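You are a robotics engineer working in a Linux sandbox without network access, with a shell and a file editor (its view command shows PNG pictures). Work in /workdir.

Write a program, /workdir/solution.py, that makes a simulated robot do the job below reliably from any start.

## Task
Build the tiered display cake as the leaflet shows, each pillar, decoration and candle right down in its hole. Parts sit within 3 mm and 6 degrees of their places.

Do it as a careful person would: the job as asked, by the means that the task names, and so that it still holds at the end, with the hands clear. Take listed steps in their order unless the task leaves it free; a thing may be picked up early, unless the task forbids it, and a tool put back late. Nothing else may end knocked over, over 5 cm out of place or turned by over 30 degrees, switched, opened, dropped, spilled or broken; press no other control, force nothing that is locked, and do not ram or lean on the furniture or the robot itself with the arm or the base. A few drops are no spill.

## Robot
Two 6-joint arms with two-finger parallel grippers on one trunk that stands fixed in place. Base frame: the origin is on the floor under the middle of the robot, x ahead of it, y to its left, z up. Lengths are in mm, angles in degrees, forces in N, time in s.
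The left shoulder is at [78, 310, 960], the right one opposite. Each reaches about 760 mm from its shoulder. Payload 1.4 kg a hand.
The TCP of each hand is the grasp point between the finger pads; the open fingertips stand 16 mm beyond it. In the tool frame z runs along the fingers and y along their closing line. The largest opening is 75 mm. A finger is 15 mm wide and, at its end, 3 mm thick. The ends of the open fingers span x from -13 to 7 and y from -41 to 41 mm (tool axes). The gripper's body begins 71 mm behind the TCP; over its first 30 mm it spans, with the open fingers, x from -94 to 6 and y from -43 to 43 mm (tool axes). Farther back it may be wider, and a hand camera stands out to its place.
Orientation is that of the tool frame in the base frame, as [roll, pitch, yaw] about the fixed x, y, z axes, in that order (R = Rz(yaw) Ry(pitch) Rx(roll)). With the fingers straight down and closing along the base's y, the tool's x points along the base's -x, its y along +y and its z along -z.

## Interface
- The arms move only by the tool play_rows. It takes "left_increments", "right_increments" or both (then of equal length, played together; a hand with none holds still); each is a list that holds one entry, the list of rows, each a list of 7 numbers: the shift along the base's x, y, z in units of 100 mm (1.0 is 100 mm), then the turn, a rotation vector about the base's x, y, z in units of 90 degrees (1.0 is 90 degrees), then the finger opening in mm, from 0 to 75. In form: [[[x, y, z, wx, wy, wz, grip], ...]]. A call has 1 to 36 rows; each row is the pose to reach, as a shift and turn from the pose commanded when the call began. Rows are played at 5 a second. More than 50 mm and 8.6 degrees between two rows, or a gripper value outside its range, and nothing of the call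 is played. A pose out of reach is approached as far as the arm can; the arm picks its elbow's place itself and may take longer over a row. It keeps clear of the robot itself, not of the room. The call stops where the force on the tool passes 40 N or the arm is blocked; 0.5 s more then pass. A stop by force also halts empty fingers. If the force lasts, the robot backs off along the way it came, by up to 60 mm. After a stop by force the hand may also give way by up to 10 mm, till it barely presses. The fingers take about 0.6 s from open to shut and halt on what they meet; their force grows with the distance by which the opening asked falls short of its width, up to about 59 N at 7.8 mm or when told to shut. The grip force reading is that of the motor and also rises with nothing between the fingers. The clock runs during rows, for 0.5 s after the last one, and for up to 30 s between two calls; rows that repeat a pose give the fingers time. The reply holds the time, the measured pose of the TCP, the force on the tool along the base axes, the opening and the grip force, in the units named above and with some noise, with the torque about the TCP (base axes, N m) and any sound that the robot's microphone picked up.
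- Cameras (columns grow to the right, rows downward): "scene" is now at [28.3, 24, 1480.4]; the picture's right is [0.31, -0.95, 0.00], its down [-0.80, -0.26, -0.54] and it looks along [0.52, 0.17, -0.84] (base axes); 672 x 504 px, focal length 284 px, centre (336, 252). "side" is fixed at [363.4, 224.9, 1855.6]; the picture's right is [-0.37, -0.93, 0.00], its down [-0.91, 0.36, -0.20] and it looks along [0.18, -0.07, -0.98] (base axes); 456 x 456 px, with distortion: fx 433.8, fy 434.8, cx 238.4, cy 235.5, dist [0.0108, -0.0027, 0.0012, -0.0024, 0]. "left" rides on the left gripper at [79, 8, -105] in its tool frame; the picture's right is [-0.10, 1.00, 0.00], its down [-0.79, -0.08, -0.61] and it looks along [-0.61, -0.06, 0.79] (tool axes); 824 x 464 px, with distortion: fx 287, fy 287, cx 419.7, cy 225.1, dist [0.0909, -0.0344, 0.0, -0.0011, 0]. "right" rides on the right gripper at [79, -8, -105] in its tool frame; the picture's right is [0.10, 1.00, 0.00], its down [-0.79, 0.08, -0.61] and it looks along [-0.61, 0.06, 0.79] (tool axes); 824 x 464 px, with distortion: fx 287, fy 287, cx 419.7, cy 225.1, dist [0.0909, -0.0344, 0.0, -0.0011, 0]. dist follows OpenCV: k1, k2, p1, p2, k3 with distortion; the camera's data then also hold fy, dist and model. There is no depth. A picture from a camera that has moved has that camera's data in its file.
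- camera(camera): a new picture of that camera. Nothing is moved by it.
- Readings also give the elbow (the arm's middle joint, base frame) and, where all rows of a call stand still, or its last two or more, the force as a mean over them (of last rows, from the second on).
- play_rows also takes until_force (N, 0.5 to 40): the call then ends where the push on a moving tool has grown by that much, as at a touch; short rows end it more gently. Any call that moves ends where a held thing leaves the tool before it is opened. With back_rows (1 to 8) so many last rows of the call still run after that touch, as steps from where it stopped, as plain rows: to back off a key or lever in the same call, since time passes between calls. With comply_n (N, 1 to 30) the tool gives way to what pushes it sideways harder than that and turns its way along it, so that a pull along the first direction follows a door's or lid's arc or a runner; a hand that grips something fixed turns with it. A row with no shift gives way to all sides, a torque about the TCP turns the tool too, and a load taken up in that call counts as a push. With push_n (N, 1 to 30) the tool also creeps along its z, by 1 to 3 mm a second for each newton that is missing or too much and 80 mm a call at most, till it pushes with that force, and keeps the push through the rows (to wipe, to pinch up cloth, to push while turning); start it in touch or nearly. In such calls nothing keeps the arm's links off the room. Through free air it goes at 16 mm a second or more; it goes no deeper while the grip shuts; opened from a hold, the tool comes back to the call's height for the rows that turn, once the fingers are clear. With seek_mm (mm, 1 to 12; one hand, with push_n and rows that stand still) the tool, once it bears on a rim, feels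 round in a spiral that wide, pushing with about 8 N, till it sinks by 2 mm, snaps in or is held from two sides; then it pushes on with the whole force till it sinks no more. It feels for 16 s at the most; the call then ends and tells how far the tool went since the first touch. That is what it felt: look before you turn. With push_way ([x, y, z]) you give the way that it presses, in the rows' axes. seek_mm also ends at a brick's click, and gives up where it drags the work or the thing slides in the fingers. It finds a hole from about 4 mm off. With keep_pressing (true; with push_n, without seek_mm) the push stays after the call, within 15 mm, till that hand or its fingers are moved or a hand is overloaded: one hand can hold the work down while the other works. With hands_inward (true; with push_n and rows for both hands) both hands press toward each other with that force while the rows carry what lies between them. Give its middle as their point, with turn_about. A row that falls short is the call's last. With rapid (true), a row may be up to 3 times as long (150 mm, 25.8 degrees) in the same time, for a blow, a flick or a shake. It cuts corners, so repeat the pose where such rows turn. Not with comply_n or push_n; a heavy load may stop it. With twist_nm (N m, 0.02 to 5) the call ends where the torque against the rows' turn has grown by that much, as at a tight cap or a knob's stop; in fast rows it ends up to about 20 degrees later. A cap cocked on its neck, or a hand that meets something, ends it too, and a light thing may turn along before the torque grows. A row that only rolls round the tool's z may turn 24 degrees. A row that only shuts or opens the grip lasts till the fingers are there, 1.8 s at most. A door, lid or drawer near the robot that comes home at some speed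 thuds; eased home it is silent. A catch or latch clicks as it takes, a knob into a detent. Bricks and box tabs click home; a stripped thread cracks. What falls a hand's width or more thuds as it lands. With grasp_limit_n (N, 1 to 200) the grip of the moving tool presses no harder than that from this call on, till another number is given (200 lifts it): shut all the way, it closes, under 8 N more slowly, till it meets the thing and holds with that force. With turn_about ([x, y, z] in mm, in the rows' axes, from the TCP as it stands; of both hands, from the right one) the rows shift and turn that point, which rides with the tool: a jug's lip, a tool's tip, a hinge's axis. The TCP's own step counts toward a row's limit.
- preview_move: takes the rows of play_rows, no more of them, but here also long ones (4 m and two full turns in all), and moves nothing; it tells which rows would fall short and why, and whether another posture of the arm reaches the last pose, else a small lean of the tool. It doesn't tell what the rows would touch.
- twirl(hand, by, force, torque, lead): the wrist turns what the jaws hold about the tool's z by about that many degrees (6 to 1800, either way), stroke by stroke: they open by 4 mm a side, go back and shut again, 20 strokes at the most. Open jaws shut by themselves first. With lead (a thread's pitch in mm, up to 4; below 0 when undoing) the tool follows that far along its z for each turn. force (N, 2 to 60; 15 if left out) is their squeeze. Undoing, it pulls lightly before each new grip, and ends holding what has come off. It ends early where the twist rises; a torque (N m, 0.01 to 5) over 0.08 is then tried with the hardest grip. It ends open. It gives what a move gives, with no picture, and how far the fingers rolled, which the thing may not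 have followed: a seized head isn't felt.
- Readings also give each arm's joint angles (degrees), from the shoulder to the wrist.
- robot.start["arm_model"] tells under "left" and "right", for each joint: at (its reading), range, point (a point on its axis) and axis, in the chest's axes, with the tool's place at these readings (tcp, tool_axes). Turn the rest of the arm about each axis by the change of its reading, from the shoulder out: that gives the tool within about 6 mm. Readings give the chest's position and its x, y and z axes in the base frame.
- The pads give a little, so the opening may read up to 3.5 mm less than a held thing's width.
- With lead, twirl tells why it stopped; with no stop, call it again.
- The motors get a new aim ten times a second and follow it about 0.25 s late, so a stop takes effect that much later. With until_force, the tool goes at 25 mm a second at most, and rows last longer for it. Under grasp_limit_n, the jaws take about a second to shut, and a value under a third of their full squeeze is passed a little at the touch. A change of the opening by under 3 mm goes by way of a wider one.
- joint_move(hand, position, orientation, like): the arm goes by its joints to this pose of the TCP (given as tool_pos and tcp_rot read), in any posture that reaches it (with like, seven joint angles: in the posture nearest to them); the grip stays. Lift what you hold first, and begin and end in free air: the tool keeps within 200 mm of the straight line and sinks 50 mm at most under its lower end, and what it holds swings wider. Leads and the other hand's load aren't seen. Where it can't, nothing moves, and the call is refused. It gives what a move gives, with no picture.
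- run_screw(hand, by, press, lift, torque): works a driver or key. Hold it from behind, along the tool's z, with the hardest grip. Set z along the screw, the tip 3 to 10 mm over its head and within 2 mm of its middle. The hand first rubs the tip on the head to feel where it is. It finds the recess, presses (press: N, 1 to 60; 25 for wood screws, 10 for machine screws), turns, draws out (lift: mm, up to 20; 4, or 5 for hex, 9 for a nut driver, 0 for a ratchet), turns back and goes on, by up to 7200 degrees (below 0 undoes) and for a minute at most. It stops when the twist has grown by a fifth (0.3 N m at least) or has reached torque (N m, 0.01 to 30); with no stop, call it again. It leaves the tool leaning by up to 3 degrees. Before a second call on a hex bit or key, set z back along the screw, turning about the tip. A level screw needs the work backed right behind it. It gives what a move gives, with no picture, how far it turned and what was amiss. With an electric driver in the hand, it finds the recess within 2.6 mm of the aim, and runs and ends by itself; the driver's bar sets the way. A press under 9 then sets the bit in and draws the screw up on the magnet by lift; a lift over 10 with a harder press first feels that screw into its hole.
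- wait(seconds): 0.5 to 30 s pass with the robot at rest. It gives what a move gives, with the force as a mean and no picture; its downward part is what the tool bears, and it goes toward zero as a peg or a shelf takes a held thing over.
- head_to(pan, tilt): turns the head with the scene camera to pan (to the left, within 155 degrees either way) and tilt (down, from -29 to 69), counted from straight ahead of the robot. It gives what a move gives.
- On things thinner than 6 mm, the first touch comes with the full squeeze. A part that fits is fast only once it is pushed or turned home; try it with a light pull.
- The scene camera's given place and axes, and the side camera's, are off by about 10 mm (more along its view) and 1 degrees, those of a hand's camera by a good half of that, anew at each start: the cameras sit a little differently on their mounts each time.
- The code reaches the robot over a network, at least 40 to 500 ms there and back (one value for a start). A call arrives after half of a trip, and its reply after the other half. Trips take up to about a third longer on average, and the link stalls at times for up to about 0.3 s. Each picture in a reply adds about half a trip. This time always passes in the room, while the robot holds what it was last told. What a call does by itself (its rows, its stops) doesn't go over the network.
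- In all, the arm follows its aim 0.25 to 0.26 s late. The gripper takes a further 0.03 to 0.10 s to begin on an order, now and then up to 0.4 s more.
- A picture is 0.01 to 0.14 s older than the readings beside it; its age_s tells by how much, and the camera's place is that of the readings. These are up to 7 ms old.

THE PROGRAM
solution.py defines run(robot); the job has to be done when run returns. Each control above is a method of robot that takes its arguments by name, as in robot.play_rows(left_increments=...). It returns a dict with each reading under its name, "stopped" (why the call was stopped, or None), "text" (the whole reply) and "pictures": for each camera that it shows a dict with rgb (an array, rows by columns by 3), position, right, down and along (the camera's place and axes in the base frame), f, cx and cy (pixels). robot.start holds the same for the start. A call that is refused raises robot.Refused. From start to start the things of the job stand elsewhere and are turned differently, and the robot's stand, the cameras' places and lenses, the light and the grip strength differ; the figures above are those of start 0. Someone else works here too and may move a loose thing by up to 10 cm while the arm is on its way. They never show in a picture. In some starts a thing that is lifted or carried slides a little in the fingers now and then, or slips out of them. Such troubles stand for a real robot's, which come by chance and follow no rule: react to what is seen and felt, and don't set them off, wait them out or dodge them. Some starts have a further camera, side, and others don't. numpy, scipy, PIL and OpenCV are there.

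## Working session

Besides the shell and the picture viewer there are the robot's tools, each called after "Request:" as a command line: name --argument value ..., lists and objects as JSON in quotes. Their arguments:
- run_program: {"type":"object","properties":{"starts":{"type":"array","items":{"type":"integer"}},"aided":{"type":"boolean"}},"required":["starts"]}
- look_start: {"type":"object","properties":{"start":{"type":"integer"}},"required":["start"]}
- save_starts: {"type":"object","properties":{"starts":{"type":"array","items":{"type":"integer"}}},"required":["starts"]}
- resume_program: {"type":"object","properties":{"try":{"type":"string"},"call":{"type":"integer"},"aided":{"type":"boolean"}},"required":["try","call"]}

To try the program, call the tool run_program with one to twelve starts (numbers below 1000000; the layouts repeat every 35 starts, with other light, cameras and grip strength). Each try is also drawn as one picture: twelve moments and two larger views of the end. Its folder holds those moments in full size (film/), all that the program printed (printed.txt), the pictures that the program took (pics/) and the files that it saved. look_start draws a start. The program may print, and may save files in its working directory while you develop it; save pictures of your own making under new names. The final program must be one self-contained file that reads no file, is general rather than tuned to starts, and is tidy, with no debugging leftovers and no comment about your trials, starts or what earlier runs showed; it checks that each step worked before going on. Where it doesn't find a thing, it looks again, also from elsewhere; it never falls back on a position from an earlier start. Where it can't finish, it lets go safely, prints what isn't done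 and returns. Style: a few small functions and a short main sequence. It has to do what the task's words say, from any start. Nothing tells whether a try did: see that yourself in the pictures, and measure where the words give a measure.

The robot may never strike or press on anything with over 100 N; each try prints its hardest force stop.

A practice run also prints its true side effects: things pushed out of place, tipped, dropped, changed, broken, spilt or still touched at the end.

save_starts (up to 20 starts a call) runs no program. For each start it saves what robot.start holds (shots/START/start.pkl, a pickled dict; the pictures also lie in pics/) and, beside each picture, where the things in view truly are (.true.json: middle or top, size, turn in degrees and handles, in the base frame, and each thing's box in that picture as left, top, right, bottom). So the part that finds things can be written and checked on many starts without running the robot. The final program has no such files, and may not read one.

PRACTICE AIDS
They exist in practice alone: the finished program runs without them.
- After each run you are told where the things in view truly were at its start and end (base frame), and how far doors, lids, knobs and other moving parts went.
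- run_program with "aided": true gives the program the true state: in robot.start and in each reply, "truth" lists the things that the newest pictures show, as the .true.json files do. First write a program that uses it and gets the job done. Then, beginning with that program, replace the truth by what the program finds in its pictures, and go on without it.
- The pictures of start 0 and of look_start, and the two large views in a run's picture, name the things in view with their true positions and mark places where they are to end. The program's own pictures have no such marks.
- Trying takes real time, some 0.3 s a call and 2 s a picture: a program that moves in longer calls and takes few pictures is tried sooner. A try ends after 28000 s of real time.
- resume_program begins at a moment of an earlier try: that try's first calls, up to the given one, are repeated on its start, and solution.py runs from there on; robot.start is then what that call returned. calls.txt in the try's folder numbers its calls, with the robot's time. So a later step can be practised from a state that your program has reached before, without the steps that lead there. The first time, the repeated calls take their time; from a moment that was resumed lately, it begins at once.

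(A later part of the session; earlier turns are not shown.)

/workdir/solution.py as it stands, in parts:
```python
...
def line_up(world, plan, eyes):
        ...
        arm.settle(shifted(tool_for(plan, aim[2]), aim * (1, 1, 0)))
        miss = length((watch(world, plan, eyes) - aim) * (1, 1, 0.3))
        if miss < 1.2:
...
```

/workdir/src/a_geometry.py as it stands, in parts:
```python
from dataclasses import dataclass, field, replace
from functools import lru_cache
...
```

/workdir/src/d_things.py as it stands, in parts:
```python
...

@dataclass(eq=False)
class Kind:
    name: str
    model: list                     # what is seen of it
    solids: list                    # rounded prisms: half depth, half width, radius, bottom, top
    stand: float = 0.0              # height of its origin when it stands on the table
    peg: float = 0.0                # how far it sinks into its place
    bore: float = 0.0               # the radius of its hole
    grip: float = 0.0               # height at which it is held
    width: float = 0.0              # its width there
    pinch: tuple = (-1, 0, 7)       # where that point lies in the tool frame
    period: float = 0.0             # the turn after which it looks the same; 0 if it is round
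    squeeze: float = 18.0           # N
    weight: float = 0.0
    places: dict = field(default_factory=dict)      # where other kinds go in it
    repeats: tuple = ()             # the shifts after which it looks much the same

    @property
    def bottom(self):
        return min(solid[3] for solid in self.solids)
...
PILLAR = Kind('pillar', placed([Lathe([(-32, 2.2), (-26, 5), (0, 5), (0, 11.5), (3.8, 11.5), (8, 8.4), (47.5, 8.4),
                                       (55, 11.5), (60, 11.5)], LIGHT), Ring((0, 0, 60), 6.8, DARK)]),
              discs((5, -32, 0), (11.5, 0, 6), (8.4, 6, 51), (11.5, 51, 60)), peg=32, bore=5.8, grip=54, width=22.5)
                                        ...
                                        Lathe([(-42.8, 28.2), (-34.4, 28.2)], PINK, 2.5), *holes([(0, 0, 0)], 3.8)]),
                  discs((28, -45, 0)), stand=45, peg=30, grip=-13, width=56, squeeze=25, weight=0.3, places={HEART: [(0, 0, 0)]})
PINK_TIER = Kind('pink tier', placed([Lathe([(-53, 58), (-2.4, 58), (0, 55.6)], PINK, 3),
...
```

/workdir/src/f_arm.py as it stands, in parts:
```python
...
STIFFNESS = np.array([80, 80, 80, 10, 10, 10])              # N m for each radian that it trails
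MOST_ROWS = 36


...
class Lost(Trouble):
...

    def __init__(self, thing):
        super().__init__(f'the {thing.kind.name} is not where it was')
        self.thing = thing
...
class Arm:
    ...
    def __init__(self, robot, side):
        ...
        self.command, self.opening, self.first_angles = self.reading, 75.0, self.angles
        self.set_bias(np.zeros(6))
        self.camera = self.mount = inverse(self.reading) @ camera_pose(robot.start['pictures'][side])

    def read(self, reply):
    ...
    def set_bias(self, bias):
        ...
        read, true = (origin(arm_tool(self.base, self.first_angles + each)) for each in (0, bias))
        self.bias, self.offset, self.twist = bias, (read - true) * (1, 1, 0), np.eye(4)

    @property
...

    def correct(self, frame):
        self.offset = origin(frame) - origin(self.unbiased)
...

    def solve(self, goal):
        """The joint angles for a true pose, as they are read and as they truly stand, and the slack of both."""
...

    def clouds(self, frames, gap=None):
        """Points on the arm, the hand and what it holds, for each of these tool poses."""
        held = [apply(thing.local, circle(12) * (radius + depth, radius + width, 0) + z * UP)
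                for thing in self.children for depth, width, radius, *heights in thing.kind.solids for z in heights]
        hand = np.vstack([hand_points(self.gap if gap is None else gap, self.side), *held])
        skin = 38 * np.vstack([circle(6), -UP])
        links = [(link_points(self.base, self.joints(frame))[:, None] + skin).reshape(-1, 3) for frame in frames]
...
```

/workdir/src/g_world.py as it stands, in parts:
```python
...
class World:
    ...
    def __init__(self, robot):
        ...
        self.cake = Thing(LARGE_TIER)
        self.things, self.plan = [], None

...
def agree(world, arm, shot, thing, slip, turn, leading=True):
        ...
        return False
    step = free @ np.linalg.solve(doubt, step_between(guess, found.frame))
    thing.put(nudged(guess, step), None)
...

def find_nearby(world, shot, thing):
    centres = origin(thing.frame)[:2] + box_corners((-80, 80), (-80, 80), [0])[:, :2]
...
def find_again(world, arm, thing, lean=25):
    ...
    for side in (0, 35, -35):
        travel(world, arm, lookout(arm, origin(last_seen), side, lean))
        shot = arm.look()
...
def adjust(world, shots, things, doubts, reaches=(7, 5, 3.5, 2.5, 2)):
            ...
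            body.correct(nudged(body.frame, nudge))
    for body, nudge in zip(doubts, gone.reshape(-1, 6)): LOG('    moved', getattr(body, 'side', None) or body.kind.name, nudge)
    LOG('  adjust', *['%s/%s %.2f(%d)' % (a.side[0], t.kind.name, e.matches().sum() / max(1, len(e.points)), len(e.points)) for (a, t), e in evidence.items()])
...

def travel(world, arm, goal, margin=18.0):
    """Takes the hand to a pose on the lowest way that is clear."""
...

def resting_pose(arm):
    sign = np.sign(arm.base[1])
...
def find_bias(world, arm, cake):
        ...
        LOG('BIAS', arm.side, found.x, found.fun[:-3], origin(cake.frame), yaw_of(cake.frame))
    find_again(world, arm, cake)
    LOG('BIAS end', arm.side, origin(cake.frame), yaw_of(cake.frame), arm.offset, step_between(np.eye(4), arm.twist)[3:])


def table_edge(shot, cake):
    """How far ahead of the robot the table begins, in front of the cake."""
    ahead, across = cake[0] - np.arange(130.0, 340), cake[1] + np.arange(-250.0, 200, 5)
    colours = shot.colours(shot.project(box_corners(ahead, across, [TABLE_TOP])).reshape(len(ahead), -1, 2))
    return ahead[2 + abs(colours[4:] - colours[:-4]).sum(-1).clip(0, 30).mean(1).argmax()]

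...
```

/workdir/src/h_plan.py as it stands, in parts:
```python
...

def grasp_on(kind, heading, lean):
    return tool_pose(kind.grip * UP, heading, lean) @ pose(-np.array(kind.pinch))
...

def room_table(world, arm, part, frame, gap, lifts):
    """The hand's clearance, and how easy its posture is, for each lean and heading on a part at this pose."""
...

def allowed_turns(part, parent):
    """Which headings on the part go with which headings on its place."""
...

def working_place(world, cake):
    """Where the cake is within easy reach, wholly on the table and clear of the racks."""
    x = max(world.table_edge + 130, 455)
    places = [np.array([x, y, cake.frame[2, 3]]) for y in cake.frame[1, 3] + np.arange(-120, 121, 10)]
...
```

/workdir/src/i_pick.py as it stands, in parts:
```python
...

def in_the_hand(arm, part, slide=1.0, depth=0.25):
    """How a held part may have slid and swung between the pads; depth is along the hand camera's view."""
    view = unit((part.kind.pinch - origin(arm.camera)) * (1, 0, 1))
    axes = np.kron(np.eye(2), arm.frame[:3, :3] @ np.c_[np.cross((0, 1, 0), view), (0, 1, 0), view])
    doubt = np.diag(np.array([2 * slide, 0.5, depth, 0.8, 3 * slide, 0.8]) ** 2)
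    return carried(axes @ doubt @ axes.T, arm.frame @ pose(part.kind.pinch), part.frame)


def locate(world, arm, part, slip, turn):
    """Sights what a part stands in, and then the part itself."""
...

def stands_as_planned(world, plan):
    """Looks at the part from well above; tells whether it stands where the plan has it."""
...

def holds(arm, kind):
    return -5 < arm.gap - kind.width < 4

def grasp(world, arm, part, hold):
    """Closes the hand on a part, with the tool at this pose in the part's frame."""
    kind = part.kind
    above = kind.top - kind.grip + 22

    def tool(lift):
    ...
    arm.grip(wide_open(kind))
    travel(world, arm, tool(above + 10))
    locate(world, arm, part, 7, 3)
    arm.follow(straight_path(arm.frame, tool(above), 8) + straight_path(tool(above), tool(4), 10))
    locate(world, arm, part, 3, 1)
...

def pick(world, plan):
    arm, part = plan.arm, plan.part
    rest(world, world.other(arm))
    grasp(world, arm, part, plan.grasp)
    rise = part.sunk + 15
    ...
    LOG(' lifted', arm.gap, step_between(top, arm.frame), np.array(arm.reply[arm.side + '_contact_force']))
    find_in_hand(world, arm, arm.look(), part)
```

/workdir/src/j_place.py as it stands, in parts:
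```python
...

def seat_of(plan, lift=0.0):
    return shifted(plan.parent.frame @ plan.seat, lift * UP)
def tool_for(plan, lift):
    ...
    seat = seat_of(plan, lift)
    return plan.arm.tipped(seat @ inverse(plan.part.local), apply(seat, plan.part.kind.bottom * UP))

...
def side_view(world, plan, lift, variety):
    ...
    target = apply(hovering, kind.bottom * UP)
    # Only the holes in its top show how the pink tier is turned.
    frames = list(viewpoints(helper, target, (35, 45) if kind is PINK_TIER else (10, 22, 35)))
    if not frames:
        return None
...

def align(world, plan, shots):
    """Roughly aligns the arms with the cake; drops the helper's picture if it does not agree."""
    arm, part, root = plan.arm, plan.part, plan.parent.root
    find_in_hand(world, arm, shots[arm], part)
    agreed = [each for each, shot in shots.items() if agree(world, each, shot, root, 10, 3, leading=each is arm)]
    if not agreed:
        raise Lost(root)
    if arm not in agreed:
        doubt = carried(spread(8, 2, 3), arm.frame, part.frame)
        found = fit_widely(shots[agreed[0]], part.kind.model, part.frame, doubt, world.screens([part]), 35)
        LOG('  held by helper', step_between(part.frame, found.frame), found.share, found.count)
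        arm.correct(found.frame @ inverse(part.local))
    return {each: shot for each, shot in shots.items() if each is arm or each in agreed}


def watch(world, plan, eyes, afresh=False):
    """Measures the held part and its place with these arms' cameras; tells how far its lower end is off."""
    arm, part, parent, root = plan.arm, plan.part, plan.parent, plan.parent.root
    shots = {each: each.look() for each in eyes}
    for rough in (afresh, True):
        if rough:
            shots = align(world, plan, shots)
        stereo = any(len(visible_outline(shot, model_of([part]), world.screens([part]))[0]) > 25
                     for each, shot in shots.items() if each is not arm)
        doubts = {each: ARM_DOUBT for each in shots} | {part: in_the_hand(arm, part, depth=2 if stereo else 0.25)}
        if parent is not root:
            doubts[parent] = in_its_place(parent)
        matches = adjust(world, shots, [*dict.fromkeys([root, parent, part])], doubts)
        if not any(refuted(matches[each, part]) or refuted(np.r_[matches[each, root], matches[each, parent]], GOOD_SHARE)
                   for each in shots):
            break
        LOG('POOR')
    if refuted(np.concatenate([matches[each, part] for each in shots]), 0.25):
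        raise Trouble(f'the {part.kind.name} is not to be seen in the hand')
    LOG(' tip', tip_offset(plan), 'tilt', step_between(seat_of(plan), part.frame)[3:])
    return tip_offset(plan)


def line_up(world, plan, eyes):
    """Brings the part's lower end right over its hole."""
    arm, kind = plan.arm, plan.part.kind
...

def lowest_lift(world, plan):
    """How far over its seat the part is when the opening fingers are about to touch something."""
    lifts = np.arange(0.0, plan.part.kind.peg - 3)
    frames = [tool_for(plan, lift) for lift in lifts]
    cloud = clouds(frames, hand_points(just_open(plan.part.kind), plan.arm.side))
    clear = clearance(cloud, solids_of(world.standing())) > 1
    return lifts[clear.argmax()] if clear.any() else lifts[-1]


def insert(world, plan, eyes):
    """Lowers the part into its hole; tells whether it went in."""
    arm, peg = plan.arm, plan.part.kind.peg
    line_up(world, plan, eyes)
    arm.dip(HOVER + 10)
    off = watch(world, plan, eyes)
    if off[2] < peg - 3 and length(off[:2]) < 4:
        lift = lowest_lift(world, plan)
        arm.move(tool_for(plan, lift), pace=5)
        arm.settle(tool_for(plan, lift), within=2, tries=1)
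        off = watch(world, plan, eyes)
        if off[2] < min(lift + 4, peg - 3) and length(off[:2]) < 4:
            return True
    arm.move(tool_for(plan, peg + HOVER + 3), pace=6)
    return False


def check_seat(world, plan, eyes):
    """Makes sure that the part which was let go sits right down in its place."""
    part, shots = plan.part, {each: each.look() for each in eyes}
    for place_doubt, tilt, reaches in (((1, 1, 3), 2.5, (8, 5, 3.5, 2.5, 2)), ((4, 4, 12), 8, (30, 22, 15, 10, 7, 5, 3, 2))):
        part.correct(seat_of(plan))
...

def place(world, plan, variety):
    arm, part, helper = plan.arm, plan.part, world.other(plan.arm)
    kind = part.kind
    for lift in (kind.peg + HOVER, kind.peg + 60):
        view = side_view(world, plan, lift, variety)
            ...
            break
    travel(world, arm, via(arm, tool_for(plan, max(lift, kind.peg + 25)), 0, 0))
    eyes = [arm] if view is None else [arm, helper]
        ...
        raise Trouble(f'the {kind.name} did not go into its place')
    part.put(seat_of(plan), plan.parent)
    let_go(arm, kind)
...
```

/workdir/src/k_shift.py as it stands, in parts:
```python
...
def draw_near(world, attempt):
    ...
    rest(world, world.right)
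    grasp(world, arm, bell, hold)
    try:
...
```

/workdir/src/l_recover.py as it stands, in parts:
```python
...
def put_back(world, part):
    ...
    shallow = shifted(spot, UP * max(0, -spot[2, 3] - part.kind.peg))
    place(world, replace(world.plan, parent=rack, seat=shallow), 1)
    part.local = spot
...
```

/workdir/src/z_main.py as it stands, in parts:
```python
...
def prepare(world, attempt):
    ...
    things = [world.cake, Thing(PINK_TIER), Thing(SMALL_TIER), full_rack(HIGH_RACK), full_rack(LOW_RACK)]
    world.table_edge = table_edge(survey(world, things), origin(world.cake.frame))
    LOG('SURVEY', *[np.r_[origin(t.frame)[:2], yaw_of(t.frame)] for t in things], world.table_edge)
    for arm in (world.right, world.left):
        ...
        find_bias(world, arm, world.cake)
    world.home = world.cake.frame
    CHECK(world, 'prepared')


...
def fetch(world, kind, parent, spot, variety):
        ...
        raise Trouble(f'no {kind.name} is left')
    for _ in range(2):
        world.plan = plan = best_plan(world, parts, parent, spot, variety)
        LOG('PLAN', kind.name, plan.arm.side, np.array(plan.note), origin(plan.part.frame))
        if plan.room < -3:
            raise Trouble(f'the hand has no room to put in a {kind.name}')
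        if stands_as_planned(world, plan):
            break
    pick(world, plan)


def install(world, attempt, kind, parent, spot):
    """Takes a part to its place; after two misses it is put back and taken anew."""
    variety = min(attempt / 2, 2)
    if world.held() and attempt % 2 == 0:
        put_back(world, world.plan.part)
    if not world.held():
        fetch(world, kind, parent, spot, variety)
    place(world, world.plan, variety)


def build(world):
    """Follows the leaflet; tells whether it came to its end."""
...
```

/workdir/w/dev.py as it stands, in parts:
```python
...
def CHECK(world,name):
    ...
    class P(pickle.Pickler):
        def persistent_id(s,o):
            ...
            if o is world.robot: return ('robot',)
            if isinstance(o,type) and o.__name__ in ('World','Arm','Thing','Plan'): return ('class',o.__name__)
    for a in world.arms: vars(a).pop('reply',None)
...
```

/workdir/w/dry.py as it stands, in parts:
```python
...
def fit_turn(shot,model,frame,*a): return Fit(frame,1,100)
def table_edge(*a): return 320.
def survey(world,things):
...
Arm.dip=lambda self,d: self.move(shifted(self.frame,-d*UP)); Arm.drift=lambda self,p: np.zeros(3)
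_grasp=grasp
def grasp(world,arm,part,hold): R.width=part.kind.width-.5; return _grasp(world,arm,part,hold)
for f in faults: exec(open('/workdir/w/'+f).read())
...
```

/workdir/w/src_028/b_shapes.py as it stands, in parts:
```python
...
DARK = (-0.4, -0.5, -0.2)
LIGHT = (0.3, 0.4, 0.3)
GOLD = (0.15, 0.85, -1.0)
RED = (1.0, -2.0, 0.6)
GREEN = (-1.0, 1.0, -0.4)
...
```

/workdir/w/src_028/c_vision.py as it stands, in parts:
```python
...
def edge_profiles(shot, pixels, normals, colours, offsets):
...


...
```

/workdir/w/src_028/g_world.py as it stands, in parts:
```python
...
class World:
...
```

```bash
cd /workdir/w; rm -rf src_033; cp -r ../src src_033; cat > t.py <<'E'
from ed import *
# white things
sub('b_shapes',"LIGHT = (0.3, 0.4, 0.3)\n","LIGHT = (0.3, 0.4, 0.3)\nWHITE = (0.33, 0.34, 0.33)      # counts also where the background is brighter\n")
sub('c_vision',"""    return np.einsum('nkc,nc->nk', fall, colours)


def find_edges""","""    fall = np.einsum('nkc,nc->nk', fall, colours)
    return np.where((colours == WHITE).all(1)[:, None], np.maximum(fall, -fall / 2), fall)


def find_edges""")
sub('d_things',"(55, 11.5), (60, 11.5)], LIGHT)","(55, 11.5), (60, 11.5)], WHITE)")
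sub('d_things',"stand=45, peg=30, grip=-13, width=56, squeeze=25, weight=0.3, places={HEART: [(0, 0, 0)]})","stand=45, peg=30, grip=-8, width=56, pinch=(1, 0, 11), squeeze=25, weight=0.3,\n                  places={HEART: [(0, 0, 0)]})")
# bounded corrections
sub('f_arm',"MOST_ROWS = 36\n","GREATEST_ERROR = np.array([38, 38, 18, 6, 6, 6])            # of the tool's pose, once the bias is known\nMOST_ROWS = 36\n")
sub('f_arm',"""    def __init__(self, thing):
        super().__init__(f'the {thing.kind.name} is not where it was')""","""    def __init__(self, thing, how='is not where it was'):
        super().__init__(f'the {thing.kind.name} {how}')""")
sub('f_arm',"""        self.set_bias(np.zeros(6))
""","""        self.set_bias(np.zeros(6))
        self.leeway = 3 * GREATEST_ERROR
""")
sub('f_arm',"""        self.bias, self.offset, self.twist = bias, (read - true) * (1, 1, 0), np.eye(4)
""","""        self.bias, self.twist = bias, np.eye(4)
        self.offset = self.datum = (read - true) * (1, 1, 0)
""")
between('f_arm',"    def correct(self, frame):","    def solve(","""    def error(self, frame):
        \"\"\"By how much the readings err if the tool truly has this pose.\"\"\"
        turn = step_between(np.eye(4), inverse(self.unbiased) @ frame)[3:]
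        return np.r_[origin(frame) - origin(self.unbiased) - self.datum, turn]

    def may_be_at(self, frame):
        return (abs(self.error(frame)) < self.leeway).all()

    def correct(self, frame):
        error = np.clip(self.error(frame), -self.leeway, self.leeway)
        self.offset, self.twist = self.datum + error[:3], pose(turn=error[3:])

""")
between('f_arm',"    def clouds(self, frames, gap=None):","        skin = 38","""    def clouds(self, frames, gap=None):
        \"\"\"Points on the arm, the hand and what it holds (with a gap given: the empty hand), at these tool poses.\"\"\"
        held = [apply(thing.local, circle(12) * (radius + depth, radius + width, 0) + z * UP)
                for thing in self.children for depth, width, radius, *heights in thing.kind.solids for z in heights]
        hand = hand_points(gap, self.side) if gap else np.vstack([hand_points(self.gap, self.side), *held])
""")
sub('f_arm',"skin = 38 *","skin = 42 *")
between('g_world',"    step = free @ np.linalg.solve","def find_nearby","""    settled = nudged(guess, free @ np.linalg.solve(doubt, step_between(guess, found.frame)))
    camera = settled @ inverse(found.frame) @ shot.frame
    if not arm.may_be_at(camera @ inverse(arm.camera)):
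        LOG('NOTE implausible', arm.error(camera @ inverse(arm.camera)))
        return False
    thing.put(settled, None)
    arm.correct(camera @ inverse(arm.camera))
    shot.frame = camera
    return True


""")
sub('g_world',"    find_again(world, arm, cake)\n","    find_again(world, arm, cake)\n    arm.leeway = GREATEST_ERROR\n")
sub('g_world',"self.things, self.plan = [], None","self.things = []")
sub('g_world',"""    for body, nudge in zip(doubts, gone""","""    if len(doubts) == 1: return {key: seen.matches() for key, seen in evidence.items()}  # DEV
    for body, nudge in zip(doubts, gone""")
between('g_world',"def travel(","def resting_pose","""def obstacles(world, arm):
    return solids_of(world.standing()) + world.other(arm).solids() + [TRUNK]


def above(world, arm, frame, rise, back):
    \"\"\"The first pose, from this far above the given one upward, where the arm is well clear of everything.\"\"\"
    frames = [via(arm, frame, frame[2, 3] + more, back) for more in range(rise, rise + 200, 20)]
    return frames[clearance(arm.clouds(frames), obstacles(world, arm), 25).argmax()]


def travel(world, arm, goal, margin=18.0):
    \"\"\"Takes the hand to a pose on the lowest way that is clear.\"\"\"
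    solids, start = obstacles(world, arm), arm.frame
    ends = clearance(arm.clouds([start, goal]), solids)
    best, low = None, min(start[2, 3], goal[2, 3])
    for rise, back in sorted(product(range(0, 330, 30), (0, 60, 130)), key=sum):
        first, second = via(arm, start, low + rise, back), via(arm, goal, low + rise, back)
        path = straight_path(start, first) + joint_path(arm, first, second) + straight_path(second, goal)
        path = [arm.frame_at(arm.joints(frame)) for frame in path]
        away = np.array([[length(origin(frame) - origin(end)) for end in (start, goal)] for frame in path])
        spare = (clearance(arm.clouds(path), solids) - np.minimum((ends - 3 + away / 12).min(1), margin)).min()
        if best is None or spare > best[0]:
            best = spare, path
        if spare >= 0:
            break
    LOG('  travel', arm.side, origin(goal), 'rise', rise, back, 'spare %.1f' % best[0], ends, len(best[1]))
    if ends[1] < -2 or best[0] < -8 or not arm.follow(best[1]):
        raise Trouble(f'the {arm.side} hand found no free way')


""")
sub('g_world',"travel(world, arm, lookout(arm, origin(last_seen), side, lean))","travel(world, arm, above(world, arm, lookout(arm, origin(last_seen), side, lean), 0, 0))")
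sub('g_world',"""    \"\"\"How far ahead of the robot the table begins, in front of the cake.\"\"\"
    ahead, across = cake[0] - np.arange(130.0, 340), cake[1] + np.arange(-250.0, 200, 5)
    colours = shot.colours(shot.project(box_corners(ahead, across, [TABLE_TOP])).reshape(len(ahead), -1, 2))
    return ahead[2 +""","""    \"\"\"How far in front of the cake's middle the table begins.\"\"\"
    front, across = np.arange(130.0, 340), cake[1] + np.arange(-250.0, 200, 5)
    colours = shot.colours(shot.project(box_corners(cake[0] - front, across, [TABLE_TOP])).reshape(len(front), -1, 2))
    return front[2 +""")
sub('z_main',"    world.table_edge = table_edge(survey(world, things), origin(world.cake.frame))\n","    margin = table_margin(survey(world, things), origin(world.cake.frame))\n")
sub('z_main',"for t in things], world.table_edge)","for t in things], margin)")
sub('z_main',"    world.home = world.cake.frame\n","    world.home = world.cake.frame\n    world.table_edge = world.home[0, 3] - margin\n")
sub('g_world',"def table_edge(","def table_margin(")
sub('h_plan','within easy reach, wholly on the table and','within easy reach, safely on the table and')
sub('h_plan',"world.table_edge + 130","world.table_edge + 105")
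between('h_plan',"@dataclass","def grasp_on","""@dataclass
class Grasp:
    arm: Arm
    part: Thing
    hold: np.ndarray        # the tool in the part's frame
    room: float
    score: float


@dataclass
class Plan:
    arm: Arm
    part: Thing
    parent: Thing
    seat: np.ndarray        # the part in its new parent's frame
    tilt: float             # how far it is tipped about its lower end on its way in


""")
between('h_plan',"def room_table(","def allowed_turns","""def rate(world, arm, part, tools, gap, lifts, variety):
    \"\"\"The hand's clearance and the ease of its posture, for a table of tool poses on a part.\"\"\"
    solids = solids_of(world.standing(but=part.family())) + [TRUNK]
    room, ease = np.full((2, *tools.shape[:2]), -99.0)
    for row, frames in enumerate(tools):
        fine = [column for column, tool in enumerate(frames)
                if arm.slack(shifted(tool, lifts[-1] * UP)) > 4 and arm.slack(tool) > 4]
        if fine:
            room[row, fine] = np.min([clearance(arm.clouds([shifted(tool, lift * UP) for tool in frames[fine]], gap), solids)
                                      for lift in lifts], 0)
        for column, tool in zip(fine, frames[fine]):
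            joints, _, slack = arm.solve(tool)
            ease[row, column] = min(slack, 30) / 8 - abs(joints[4]) / 50 - abs(angle_between(tool[:3, 2], -UP) - 42) / 25
    return room, ease + room.clip(max=20) / 4 + CHANCE.normal(0, variety, tools.shape[1])


def rate_at_place(world, arm, part, seat, holds, variety):
    \"\"\"Rates a table of holds at a part's place; it counts for a hold if the hand's camera sees the hole.\"\"\"
    kind = part.kind
    room, ease = rate(world, arm, part, seat @ holds, just_open(kind), (min(8, kind.peg / 2), kind.peg + HOVER + 3), variety)
    eyes = (shifted(seat, (kind.peg + HOVER) * UP) @ holds @ arm.camera)[..., :3, 3].reshape(-1, 3)
    mouth = apply(seat, (kind.bottom + kind.peg + 2) * UP)
    return room, ease + 4 * ~hidden(mouth, eyes, model_of(world.standing())).reshape(room.shape)


def worth_of(room):
    return 3 * room.clip(max=6) + room.clip(max=14)


""")
between('h_plan',"def allowed_turns","def working_place","""def fitting(kind, turns):
    \"\"\"Which of these turns leave a part right for its place.\"\"\"
    return turns % 180 == 0 if kind.period else np.ones(turns.shape, bool)


def best_grasp(world, parts, seat, variety):
    \"\"\"The arm, part and hold with the most room, both at the part and at its place.\"\"\"
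    kind, grasps = parts[0].kind, []
    allowed = fitting(kind, HEADINGS[:, None] - HEADINGS)
    if kind is HEART:
        allowed &= (abs(wrapped(HEADINGS, 180)) < 16)[:, None]
    for arm in world.arms:
        there, ease_there = rate_at_place(world, arm, parts[0], seat, all_grasps(kind), variety)
        for part in parts:
            here, ease_here = rate(world, arm, part, part.frame @ all_grasps(kind), wide_open(kind), (4, part.sunk + 8), variety)
            room = np.where(allowed, np.minimum(here[:, :, None], there[:, None, :]), -99)
            score = worth_of(room) + ease_here[:, :, None] + ease_there[:, None, :]
            lean, first, second = np.unravel_index(score.argmax(), score.shape)
            grasps.append(Grasp(arm, part, all_grasps(kind)[lean, first], room[lean, first, second], score.max()))
            grasps[-1].note = (LEANS[lean], wrapped(HEADINGS[first]), wrapped(HEADINGS[second]), here[lean, first], there[lean, second])  # DEV
    return max(grasps, key=lambda grasp: grasp.score)


def tipped_hold(part, tilt):
    \"\"\"The tool in the frame of an upright part, if the part that it holds is in truth tipped about its lower end.\"\"\"
    hold, tip = inverse(part.local), part.kind.bottom * UP
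    return pose(tip, tilt * hold[:3, 1]) @ pose(-tip) @ hold


def best_plan(world, part, parent, seat, variety):
    \"\"\"Turns a held part, and tips it a little if need be, so that the hand has most room at its place.\"\"\"
    tilts = np.array([0] if part.kind.stand else [0, 4, -4, 8, -8])
    turns = [upright((0, 0, 0), turn) for turn in HEADINGS[fitting(part.kind, HEADINGS)]]
    holds = np.array([[turn @ tipped_hold(part, tilt) for turn in turns] for tilt in tilts])
    room, ease = rate_at_place(world, part.parent, part, parent.frame @ seat, holds, variety)
    row, column = np.unravel_index((worth_of(room) + ease - 1.5 * abs(tilts)[:, None]).argmax(), room.shape)
    LOG('SEATING', tilts[row], wrapped(bearing((parent.frame @ seat @ holds[row, column])[:3, 2])), room[row, column], room[0].max())
    if room[row, column] < -3:
        raise Trouble(f'the hand has no room to put in the {part.kind.name}')
    return Plan(part.parent, part, parent, seat @ turns[column], tilts[row])


""")
between('i_pick',"def in_the_hand(","def locate(","""def in_the_hand(arm, part, slide=1.0, depth=0.25):
    \"\"\"How a held part may have slid and swung between the pads; depth is along the hand camera's view.\"\"\"
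    view = unit((part.kind.pinch - origin(arm.camera)) * (1, 0, 1))
    axes = np.kron(np.eye(2), arm.frame[:3, :3] @ np.c_[np.cross((0, 1, 0), view), (0, 1, 0), view])
    doubt = np.diag(np.array([2 * slide, 0.5, depth, 1.2, 3 * slide, 1.2]) ** 2)
    return carried(axes @ doubt @ axes.T, arm.frame @ pose(part.kind.pinch), part.frame)


""")
between('i_pick',"def stands_as_planned(","def holds(","""def stands_as_planned(world, grasp):
    \"\"\"Looks at the part from well above; tells whether it stands where it was thought to.\"\"\"
    arm, part, before = grasp.arm, grasp.part, grasp.part.frame
    rest(world, world.other(arm))
    travel(world, arm, above(world, arm, part.frame @ grasp.hold, 110, 70))
    sight(world, arm, part.root, 11, 6)
    return length(origin(part.frame) - origin(before)) < 12


def find_in_hand(world, part, shots):
    \"\"\"Finds a held part anew, in case it has slid or swung between the pads.\"\"\"
    arm, before, stereo = part.parent, part.frame, len(shots) > 1
    pinch, closing = apply(arm.frame, part.kind.pinch), arm.frame[:3, 1]
    turns = [*np.outer((5, -5), np.cross(closing, before[:3, 2])), *np.outer((10, -10, 20, -20, 32, -32), closing)]
    slid = slide_onto(shots[arm], part.kind.model, before, in_the_hand(arm, part, 3), world.screens([part]), 30)
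    best, best_frame = FAIR_SHARE, before
    for start in [before, slid] + [pose(pinch, turn) @ pose(-pinch) @ before for turn in turns]:
        part.correct(start)
        doubts = {part: in_the_hand(arm, part, 1.5, 3 if stereo else 0.25)}
        matches = np.concatenate([*adjust(world, shots, [part], doubts, (10, 7, 5, 3.5, 2.5, 2)).values()])
        share = matches.sum() / max(len(matches), 45) - 0.1 * (start is not before)
        LOG('     try', step_between(before, part.frame), share, len(matches))
        if share > best:
            best, best_frame = share, part.frame
        if best > (0.75 if stereo else 0.62):
            break
    part.correct(best_frame)
    LOG('  in hand', len(shots), step_between(before, part.frame), best)


""")
sub('i_pick',"def grasp(world, arm, part, hold):","def take_hold(world, arm, part, hold):")
sub('i_pick',"    above = kind.top - kind.grip + 22\n","    over = kind.top - kind.grip + 22\n")
sub('i_pick',"tool(above + 10)","tool(over + 10)")
sub('i_pick',"tool(above), 8) + straight_path(tool(above),","tool(over), 8) + straight_path(tool(over),")
sub('k_shift',"    grasp(world, arm, bell, hold)","    take_hold(world, arm, bell, hold)")
sub('i_pick',"""def pick(world, plan):
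    arm, part = plan.arm, plan.part
    rest(world, world.other(arm))
    grasp(world, arm, part, plan.grasp)""","""def pick(world, grasp):
    arm, part = grasp.arm, grasp.part
    rest(world, world.other(arm))
    take_hold(world, arm, part, grasp.hold)""")
sub('i_pick',"find_in_hand(world, arm, arm.look(), part)","find_in_hand(world, part, {arm: arm.look()})")
sub('j_place',"seat @ inverse(plan.part.local), apply","seat @ tipped_hold(plan.part, plan.tilt), apply")
between('j_place',"    # Only the holes in its top","    if not frames:","""    frames = list(viewpoints(helper, target, VIEWING_ANGLES.get(kind, (10, 22, 35))))
""")
sub('j_place',"def seat_of(","""# Only the holes in its top show how the pink tier is turned; a white pillar shows best against the table.
VIEWING_ANGLES = {PINK_TIER: (35, 45), PILLAR: (22, 35)}


def seat_of(""")
between('j_place',"def align(","def line_up(","""def align(world, plan, shots):
    \"\"\"Roughly aligns the arms with the cake; drops the helper's picture if it does not agree.\"\"\"
    arm, part, root = plan.arm, plan.part, plan.parent.root
    find_in_hand(world, part, {arm: shots[arm]})
    agreed = [each for each, shot in shots.items() if agree(world, each, shot, root, 10, 3, leading=each is arm)]
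    if not agreed:
        raise Lost(root)
    if arm not in agreed:
        doubt = carried(spread(8, 2, 3), arm.frame, part.frame)
        found = fit_widely(shots[agreed[0]], part.kind.model, part.frame, doubt, world.screens([part]), 35)
        LOG('  held by helper', step_between(part.frame, found.frame), found.share, found.count)
        if found.share < GOOD_SHARE or not arm.may_be_at(found.frame @ inverse(part.local)):
            raise Lost(root)
        arm.correct(found.frame @ inverse(part.local))
    return {each: shot for each, shot in shots.items() if each is arm or each in agreed}


def refine(world, plan, shots):
    \"\"\"Fits the arms, the held part and its place to the pictures; tells whether all of them fit well.\"\"\"
    arm, part, parent, root = plan.arm, plan.part, plan.parent, plan.parent.root
    stereo = any(len(visible_outline(shot, model_of([part]), world.screens([part]))[0]) > 25
                 for each, shot in shots.items() if each is not arm)
    doubts = {each: ARM_DOUBT for each in shots} | {part: in_the_hand(arm, part, depth=2 if stereo else 0.25)}
    if parent is not root:
        doubts[parent] = in_its_place(parent)
    before = part.local
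    matches = adjust(world, shots, [*dict.fromkeys([root, parent, part])], doubts)
    if any(refuted(matches[each, part], GOOD_SHARE) for each in shots):
        part.local = before
        return False
    return not any(refuted(np.r_[matches[each, root], matches[each, parent]], GOOD_SHARE) for each in shots)


def watch(world, plan, eyes, afresh=False):
    \"\"\"Measures the held part and its place with these arms' cameras; tells how far its lower end is off.\"\"\"
    shots = {each: each.look() for each in eyes}
    if afresh or not refine(world, plan, shots):
        if not afresh: LOG('POOR')
        shots = align(world, plan, shots)
        if not refine(world, plan, shots):
            LOG('POOR')
            find_in_hand(world, plan.part, shots)
            if not refine(world, plan, shots) and afresh:
                raise Trouble(f'the {plan.part.kind.name} was not seen well over its place')
    LOG(' tip', tip_offset(plan), 'tilt', step_between(seat_of(plan), plan.part.frame)[3:])
    return tip_offset(plan)


""")
between('j_place',"def lowest_lift(","def check_seat(","""def lowest_lift(world, plan):
    \"\"\"How far over its seat the part is when it is about to jam, or the opening fingers to touch something.\"\"\"
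    peg = plan.part.kind.peg
    lifts = np.arange(max(0, peg - 64 / max(1, abs(plan.tilt))), peg - 3)
    cloud = clouds([tool_for(plan, lift) for lift in lifts], hand_points(just_open(plan.part.kind), plan.arm.side))
    clear = clearance(cloud, solids_of(world.standing())) > 1
    return lifts[clear.argmax()] if clear.any() else lifts[-1]


def insert(world, plan, eyes):
    \"\"\"Lowers the part into its hole; tells whether it went in.\"\"\"
    arm, peg = plan.arm, plan.part.kind.peg
    line_up(world, plan, eyes)
    arm.dip(HOVER + 10)
    off = watch(world, plan, eyes)
    if off[2] < peg - 3 and length(off[:2]) < 4:
        lift = lowest_lift(world, plan)
        arm.move(tool_for(plan, lift), pace=5)
        for _ in range(2):
            arm.settle(tool_for(plan, lift), within=2, tries=1)
            off = watch(world, plan, eyes)
            if off[2] < lift + 4:
                break
        if off[2] < min(max(lift + 4, 0.6 * peg), peg - 3) and length(off[:2]) < 4:
            return True
    arm.move(tool_for(plan, peg + HOVER + 3), pace=6)
    return False


""")
between('j_place',"def place(","    for lift in (kind.peg + HOVER,","""def place(world, part, parent, seat, variety):
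    plan = best_plan(world, part, parent, seat, variety)
    arm, helper, kind = plan.arm, world.other(plan.arm), part.kind
""")
sub('j_place',"    travel(world, arm, via(arm, tool_for(plan, max(lift, kind.peg + 25)), 0, 0))","    travel(world, arm, via(arm, tool_for(plan, max(lift, kind.peg + 25)), 0, 0))")
sub('j_place',"    part.put(seat_of(plan), plan.parent)","    part.put(seat_of(plan), parent)")
sub('l_recover',"place(world, replace(world.plan, parent=rack, seat=shallow), 1)","place(world, part, rack, shallow, 1)")
between('z_main',"    for _ in range(2):\n        world.plan","def build(","""    for _ in range(2):
        grasp = best_grasp(world, parts, parent.frame @ pose(spot), variety)
        LOG('PLAN', kind.name, grasp.arm.side, np.array(grasp.note), origin(grasp.part.frame))
        if grasp.room < -5:
            raise Lost(grasp.part, 'is out of reach')
        if stands_as_planned(world, grasp):
            break
    pick(world, grasp)


def install(world, attempt, kind, parent, spot):
    \"\"\"Takes a part to its place; after two misses it is put back and taken anew.\"\"\"
    variety = min(attempt / 2, 2)
    if world.held() and attempt % 2 == 0:
        put_back(world, world.held()[0])
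    if not world.held():
        fetch(world, kind, parent, spot, variety)
    place(world, world.held()[0], parent, pose(spot), variety)


""")
sub('a_geometry',"dataclass, field, replace","dataclass, field")
E
python3 t.py && sed -i "s/def table_edge(\*a): return 320./def table_margin(*a): return 260./; s/^_grasp=grasp/_grasp=take_hold/; s/^def grasp(world/def take_hold(world/" dry.py && sed -i "s/('World','Arm','Thing','Plan')/('World','Arm','Thing')/" dev.py && ./build.sh; sed -n '/^def place/,$p' ../src/j_place.py
```

```text
def place(world, part, parent, seat, variety):
    plan = best_plan(world, part, parent, seat, variety)
    arm, helper, kind = plan.arm, world.other(plan.arm), part.kind
    for lift in (kind.peg + HOVER, kind.peg + 60):
        view = side_view(world, plan, lift, variety)
        if view is not None:
            break
    travel(world, arm, via(arm, tool_for(plan, max(lift, kind.peg + 25)), 0, 0))
    eyes = [arm] if view is None else [arm, helper]
    if helper in eyes:
        travel(world, helper, view)
    watch(world, plan, eyes, afresh=True)
    arm.move(tool_for(plan, kind.peg + HOVER + 5), pace=8)
    if not any(insert(world, plan, eyes) for _ in range(3)):
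        raise Trouble(f'the {kind.name} did not go into its place')
    part.put(seat_of(plan), parent)
    let_go(arm, kind)
    check_seat(world, plan, eyes)
```

```bash
cd /workdir/w; cat > t.py <<'E'
from ed import *
between('j_place',"def watch(","def line_up(","""def watch(world, plan, eyes, afresh=False):
    \"\"\"Measures the held part and its place with these arms' cameras; tells whether they were seen well.\"\"\"
    shots = {each: each.look() for each in eyes}
    well = not afresh and refine(world, plan, shots)
    if not well:
        if not afresh: LOG('POOR')
        shots = align(world, plan, shots)
        well = refine(world, plan, shots)
    if not well:
        LOG('POOR')
        find_in_hand(world, plan.part, shots)
        well = refine(world, plan, shots)
    LOG(' tip', tip_offset(plan), 'tilt', step_between(seat_of(plan), plan.part.frame)[3:], well)
    return well


""")
sub('j_place',"""        miss = length((watch(world, plan, eyes) - aim) * (1, 1, 0.3))""","""        watch(world, plan, eyes)
        miss = length((tip_offset(plan) - aim) * (1, 1, 0.3))""")
between('j_place',"def insert(","def check_seat(","""def is_in(plan, lift):
    \"\"\"Whether the part's lower end is in its hole, and no farther than this over its seat.\"\"\"
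    off = tip_offset(plan)
    return off[2] < min(lift, plan.part.kind.peg - 3) and length(off[:2]) < 4


def insert(world, plan, eyes):
    \"\"\"Lowers the part into its hole; tells whether it went in.\"\"\"
    arm, peg = plan.arm, plan.part.kind.peg
    line_up(world, plan, eyes)
    arm.dip(HOVER + 10)
    watch(world, plan, eyes)
    if is_in(plan, peg):
        lift = lowest_lift(world, plan)
        arm.move(tool_for(plan, lift), pace=5)
        for enough in (lift + 4, max(lift + 4, 0.6 * peg)):
            arm.settle(tool_for(plan, lift), within=2, tries=1)
            watch(world, plan, eyes)
            if is_in(plan, enough):
                return True
    arm.move(tool_for(plan, peg + HOVER + 3), pace=6)
    return False


""")
sub('j_place',"    watch(world, plan, eyes, afresh=True)\n","""    if not watch(world, plan, eyes, afresh=True) and variety < 0.5:
        raise Trouble(f'the {kind.name} was not seen well over its place')
""")
E
python3 t.py; ./build.sh; cd ..; time python3 w/dry.py solution.py 7; grep "PLAN\|SEATING\|TROUB" /tmp/dry/log.txt | sed 's/  */ /g' | paste - - | cut -c1-150
```

```text
calls 408 cpu 283
PLAN bell left [ 40.0 -45.0 -15.0 14.3 18.3] [462.2 372.1 782.0]	SEATING 0 -15.00 18.35 18.35
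TROUBLE the large tier could not be drawn near	PLAN pillar left [ 40.0 52.5 -22.5 20.0 30.0] [501.5 436.1 782.0]
SEATING 0 -22.50 30.00 30.00	PLAN pillar left [ 40.0 52.5 -15.0 20.0 28.2] [487.2 484.0 782.0]
SEATING 0 -15.00 28.25 30.00	PLAN pillar left [ 40.0 52.5 -22.5 20.0 27.8] [472.9 531.9 782.0]
SEATING 0 -22.50 27.80 30.00	PLAN pillar left [ 40.0 15.0 -15.0 30.0 30.0] [458.5 579.8 782.0]
SEATING 0 -15.00 30.00 30.00	PLAN rose left [15.0 37.5 0.0 10.8 14.8] [404.9 563.7 782.0]
SEATING 0 0.00 14.81 14.81	PLAN rose left [ 10.0 37.5 -90.0 11.2 15.2] [419.2 515.8 782.0]
SEATING 0 -90.00 15.15 15.15	PLAN rose left [10.0 37.5 90.0 11.2 15.2] [433.5 467.9 782.0]
SEATING 0 90.00 15.15 15.15	PLAN rose left [ 40.0 0.0 -22.5 9.9 13.9] [447.9 420.0 782.0]
SEATING 0 -22.50 13.93 13.93	PLAN pink tier left [50.0 -7.5 -7.5 30.0 30.0] [707.5 397.6 813.4]
SEATING 0 -7.50 30.00 30.00	PLAN small tier right [50.0 37.5 52.5 20.4 26.1] [659.2 -16.2 785.0]
SEATING 0 52.50 26.15 26.15	PLAN candle holder left [ 20.0 -30.0 0.0 9.5 4.2] [441.3 -68.3 766.0]
SEATING 0 0.05 3.35 3.35	PLAN candle holder right [55.0 30.0 90.0 9.9 8.8] [ 423.8 -166.8 766.0]
SEATING 0 90.01 9.06 9.06	PLAN candle holder left [ 45.0 -45.0 -82.5 9.7 6.6] [ 415.0 -216.0 766.0]
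SEATING 0 -82.49 6.72 6.72	PLAN candle holder left [ 45.0 -37.5 0.0 9.7 8.4] [ 432.5 -117.6 766.0]
SEATING 0 0.00 8.44 8.44	PLAN candle left [ 40.0 -15.0 -30.0 21.6 14.9] [ 487.7 -127.4 746.0]
SEATING 0 0.00 14.92 14.92	PLAN candle right [60.0 22.5 30.0 25.1 12.7] [ 470.2 -225.8 746.0]
SEATING 0 90.00 12.62 12.62	PLAN candle left [ 45.0 -37.5 -37.5 24.4 11.9] [ 478.9 -176.6 746.0]
SEATING 0 -75.00 11.89 12.73	PLAN candle left [ 40.0 -45.0 -37.5 18.1 13.4] [496.4 -78.1 746.0]
SEATING 0 0.00 13.42 13.42	PLAN heart left [40.0 15.0 15.0 29.3 17.9] [477.6 -24.0 766.0]
SEATING 0 30.00 17.91 17.91	
real	4m44.195s
user	4m41.177s
sys	0m1.098s
```

```bash
cd /workdir; ls w | tr '\n' ' '; ls shots/0 shots/0/pics; python3 - <<'E'
import json
t=json.load(open('/workdir/shots/0/pics/000_scene.true.json'))
print([k for k in t]); 
for x in t['things']: print({k:v for k,v in x.items() if k!='box'})
E
```

```text
a.png aik.py b.png base.py build.sh c.png cases.py crop.py dev.py dry.py ed.py edge.pkl edge.py err.pkl eyes.pkl f1.txt f2.txt feas.py feas2.py feas3.py feas4.py fing.pkl fingers.py geo.py ins.sh jo.pkl jo_data.py jo_fit.py jo_fit2.py jo_fit3.py kin.py kp.py lay.pkl lay.py lib.py log.sh m.py mont.py old_turn.py rackposes.pkl rackposes2.pkl reach.py resume.sh scene.pkl scene.py shares.py show.py side0.png side1.png side2.png src_028 src_033 stat1.py study.py sum.sh t.py t2.py t3.py tierposes.pkl tile.py tr.py x.py x_bias.py x_prev.py x_stop.py x_turn.py zoom.py shots/0:
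pics
start.pkl

shots/0/pics:
000_left.json
000_left.png
000_left.true.json
000_right.json
000_right.png
000_right.true.json
000_scene.json
000_scene.png
000_scene.true.json
000_side.json
000_side.png
000_side.true.json
['time_s', 'things']
{'name': 'large cake tier', 'centre': [548.0, 180.0, 781.0], 'size': [236.0, 236.0, 82.0], 'yaw': -94.0, 'tilt': 0, 'foot_top_z': [740.0, 822.0]}
{'name': 'cake pillar', 'centre': [504.0, 609.0, 796.0], 'size': [23.0, 23.0, 92.0], 'yaw': -92.0, 'tilt': 0, 'foot_top_z': [750.0, 842.0]}
{'name': 'sugar rose', 'centre': [448.0, 611.0, 781.0], 'size': [32.0, 32.0, 47.0], 'yaw': -92.0, 'tilt': 0, 'foot_top_z': [758.0, 805.0]}
{'name': 'candle holder', 'centre': [478.0, -231.0, 765.0], 'size': [17.0, 17.0, 30.0], 'yaw': -91.0, 'tilt': 0, 'foot_top_z': [750.0, 780.0]}
{'name': 'cake candle', 'centre': [534.0, -232.0, 780.0], 'size': [8.0, 8.0, 68.0], 'yaw': -91.0, 'tilt': 0, 'foot_top_z': [746.0, 814.0]}
{'name': 'cake pillar', 'centre': [503.0, 559.0, 796.0], 'size': [23.0, 23.0, 92.0], 'yaw': -92.0, 'tilt': 0, 'foot_top_z': [750.0, 842.0]}
{'name': 'sugar rose', 'centre': [447.0, 561.0, 781.0], 'size': [32.0, 32.0, 47.0], 'yaw': -92.0, 'tilt': 0, 'foot_top_z': [758.0, 805.0]}
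{'name': 'candle holder', 'centre': [479.0, -181.0, 765.0], 'size': [17.0, 17.0, 30.0], 'yaw': -91.0, 'tilt': 0, 'foot_top_z': [750.0, 780.0]}
{'name': 'cake candle', 'centre': [535.0, -182.0, 780.0], 'size': [8.0, 8.0, 68.0], 'yaw': -91.0, 'tilt': 0, 'foot_top_z': [746.0, 814.0]}
{'name': 'cake pillar', 'centre': [501.0, 509.0, 796.0], 'size': [23.0, 23.0, 92.0], 'yaw': -92.0, 'tilt': 0, 'foot_top_z': [750.0, 842.0]}
{'name': 'sugar rose', 'centre': [445.0, 511.0, 781.0], 'size': [32.0, 32.0, 47.0], 'yaw': -92.0, 'tilt': 0, 'foot_top_z': [758.0, 805.0]}
{'name': 'candle holder', 'centre': [480.0, -131.0, 765.0], 'size': [17.0, 17.0, 30.0], 'yaw': -91.0, 'tilt': 0, 'foot_top_z': [750.0, 780.0]}
{'name': 'cake candle', 'centre': [536.0, -132.0, 780.0], 'size': [8.0, 8.0, 68.0], 'yaw': -91.0, 'tilt': 0, 'foot_top_z': [746.0, 814.0]}
{'name': 'cake pillar', 'centre': [500.0, 459.0, 796.0], 'size': [23.0, 23.0, 92.0], 'yaw': -92.0, 'tilt': 0, 'foot_top_z': [750.0, 842.0]}
{'name': 'sugar rose', 'centre': [444.0, 461.0, 781.0], 'size': [32.0, 32.0, 47.0], 'yaw': -92.0, 'tilt': 0, 'foot_top_z': [758.0, 805.0]}
{'name': 'candle holder', 'centre': [481.0, -81.0, 765.0], 'size': [17.0, 17.0, 30.0], 'yaw': -91.0, 'tilt': 0, 'foot_top_z': [750.0, 780.0]}
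```

```bash
cd /workdir/w; ls ../runs/033_start57 | grep -v "^seen\|^state" ; ls ../runs/033_start57/film; ls ../pics | head; ls ../runs | head -20 | tr '\n' ' '; for d in ../runs/033_start{57,58,63,64,65}; do grep "PLAN small\|PLAN heart" $d/log.txt | cut -c1-70; done
```

```text
calls.txt
film
film.png
log.txt
pics
printed.txt
solution.py
00_0s.png
01_78s.png
02_124s.png
03_217s.png
04_325s.png
05_526s.png
06_744s.png
07_1083s.png
08_1293s.png
09_1612s.png
10_1882s.png
11_2229s.png
003_start0 004_start0 005_start0 006_start0 007_start0 007_start4 008_start0 009_start0 009_start6 009_start9 010_start0 011_start0 012_start0 013_start0 014_start0 015_start0 016_start0 017_start0 018_start0 019_start0 PLAN small tier left [ 50.0 -15.0 -30.0  19.7  25.0] [645.4 -10.8 785.
PLAN small tier right [50.0 45.0 37.5 22.8 25.0] [662.1 -31.4 785.0]
PLAN heart left [ 40.0 -15.0 -15.0  29.3  15.7] [477.3 -38.2 766.0]
PLAN heart left [ 40.0 -15.0 -15.0  29.3  15.7] [489.4 -35.1 766.0]
PLAN small tier left [ 55.0 -45.0 -15.0  11.1  25.0] [658.3 -73.5 785.
PLAN small tier left [ 55.0 -52.5 -15.0  -0.5  25.0] [ 631.0 -104.6  7
PLAN heart left [ 40.0 -15.0 -15.0  29.3  15.0] [456.8 -38.1 766.0]
PLAN small tier right [50.0 52.5 52.5 23.2 25.0] [632.1 -74.1 785.0]
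PLAN small tier left [ 50.0 -37.5 -15.0  23.2  25.0] [610.1 -75.4 785.
PLAN heart left [40.0  0.0  0.0 29.3 15.3] [434.5 -53.1 766.0]
PLAN small tier left [ 45.0 -45.0 -22.5  13.9  25.0] [585.2 -82.0 785.
PLAN small tier right [50.0 52.5 45.0 23.2 25.0] [603.6 -91.7 785.0]
PLAN heart left [ 40.0 -15.0 -15.0  29.3  16.4] [492.8 -43.7 766.0]
PLAN small tier right [50.0 45.0 52.5 15.4 25.0] [665.7 -40.8 785.0]
PLAN heart left [40.0  7.5  7.5 29.3 13.9] [461.3  -6.2 766.0]
```

View /workdir/runs/033_start58/film.png

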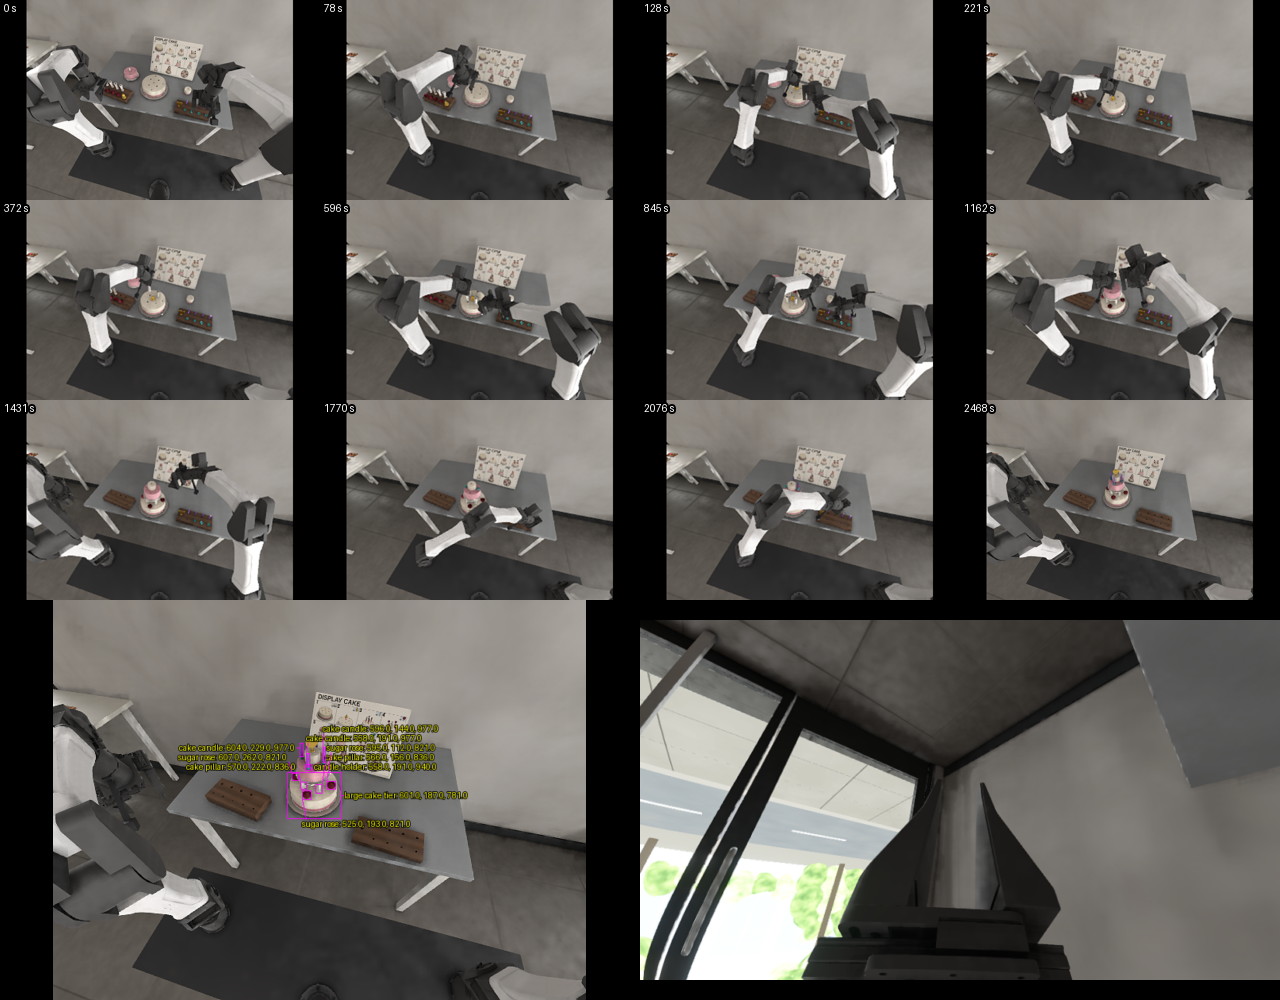

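```bash
cd /workdir/w; cat > t.py <<'E'
from lib import *
# best view of the leaflet among hand pictures
best=[]
for d in ('033_start57','033_start69'):
    for f in sorted(glob.glob(rundir(d)+'/pics/*left.png')+glob.glob(rundir(d)+'/pics/*right.png')):
        c=json.load(open(f[:-4]+'.json')); p=np.array(c['position']); al=np.array(c['along']); v=np.array([850,190,880])-p
        best.append((length(v)/max(0.05,(unit(v)@al))**4,f))
best.sort(); print(best[:5])
ims=[cv2.resize(cv2.imread(f)[::-1,::-1],None,fx=1.8,fy=1.8,interpolation=cv2.INTER_CUBIC) for _,f in best[:1]]
sheet(ims)
E
python3 t.py; grep -n "leaflet\|Leaflet" -r ../src | head
```

```text
[(np.float64(429.8238557417654), '/workdir/runs/033_start57/pics/463_right.png'), (np.float64(444.3046912519989), '/workdir/runs/033_start69/pics/081_left.png'), (np.float64(445.9246930700315), '/workdir/runs/033_start57/pics/077_left.png'), (np.float64(448.2319249913202), '/workdir/runs/033_start57/pics/053_left.png'), (np.float64(451.8620028204261), '/workdir/runs/033_start69/pics/053_left.png')]
../src/z_main.py:61:    """Follows the leaflet; tells whether it came to its end."""
```

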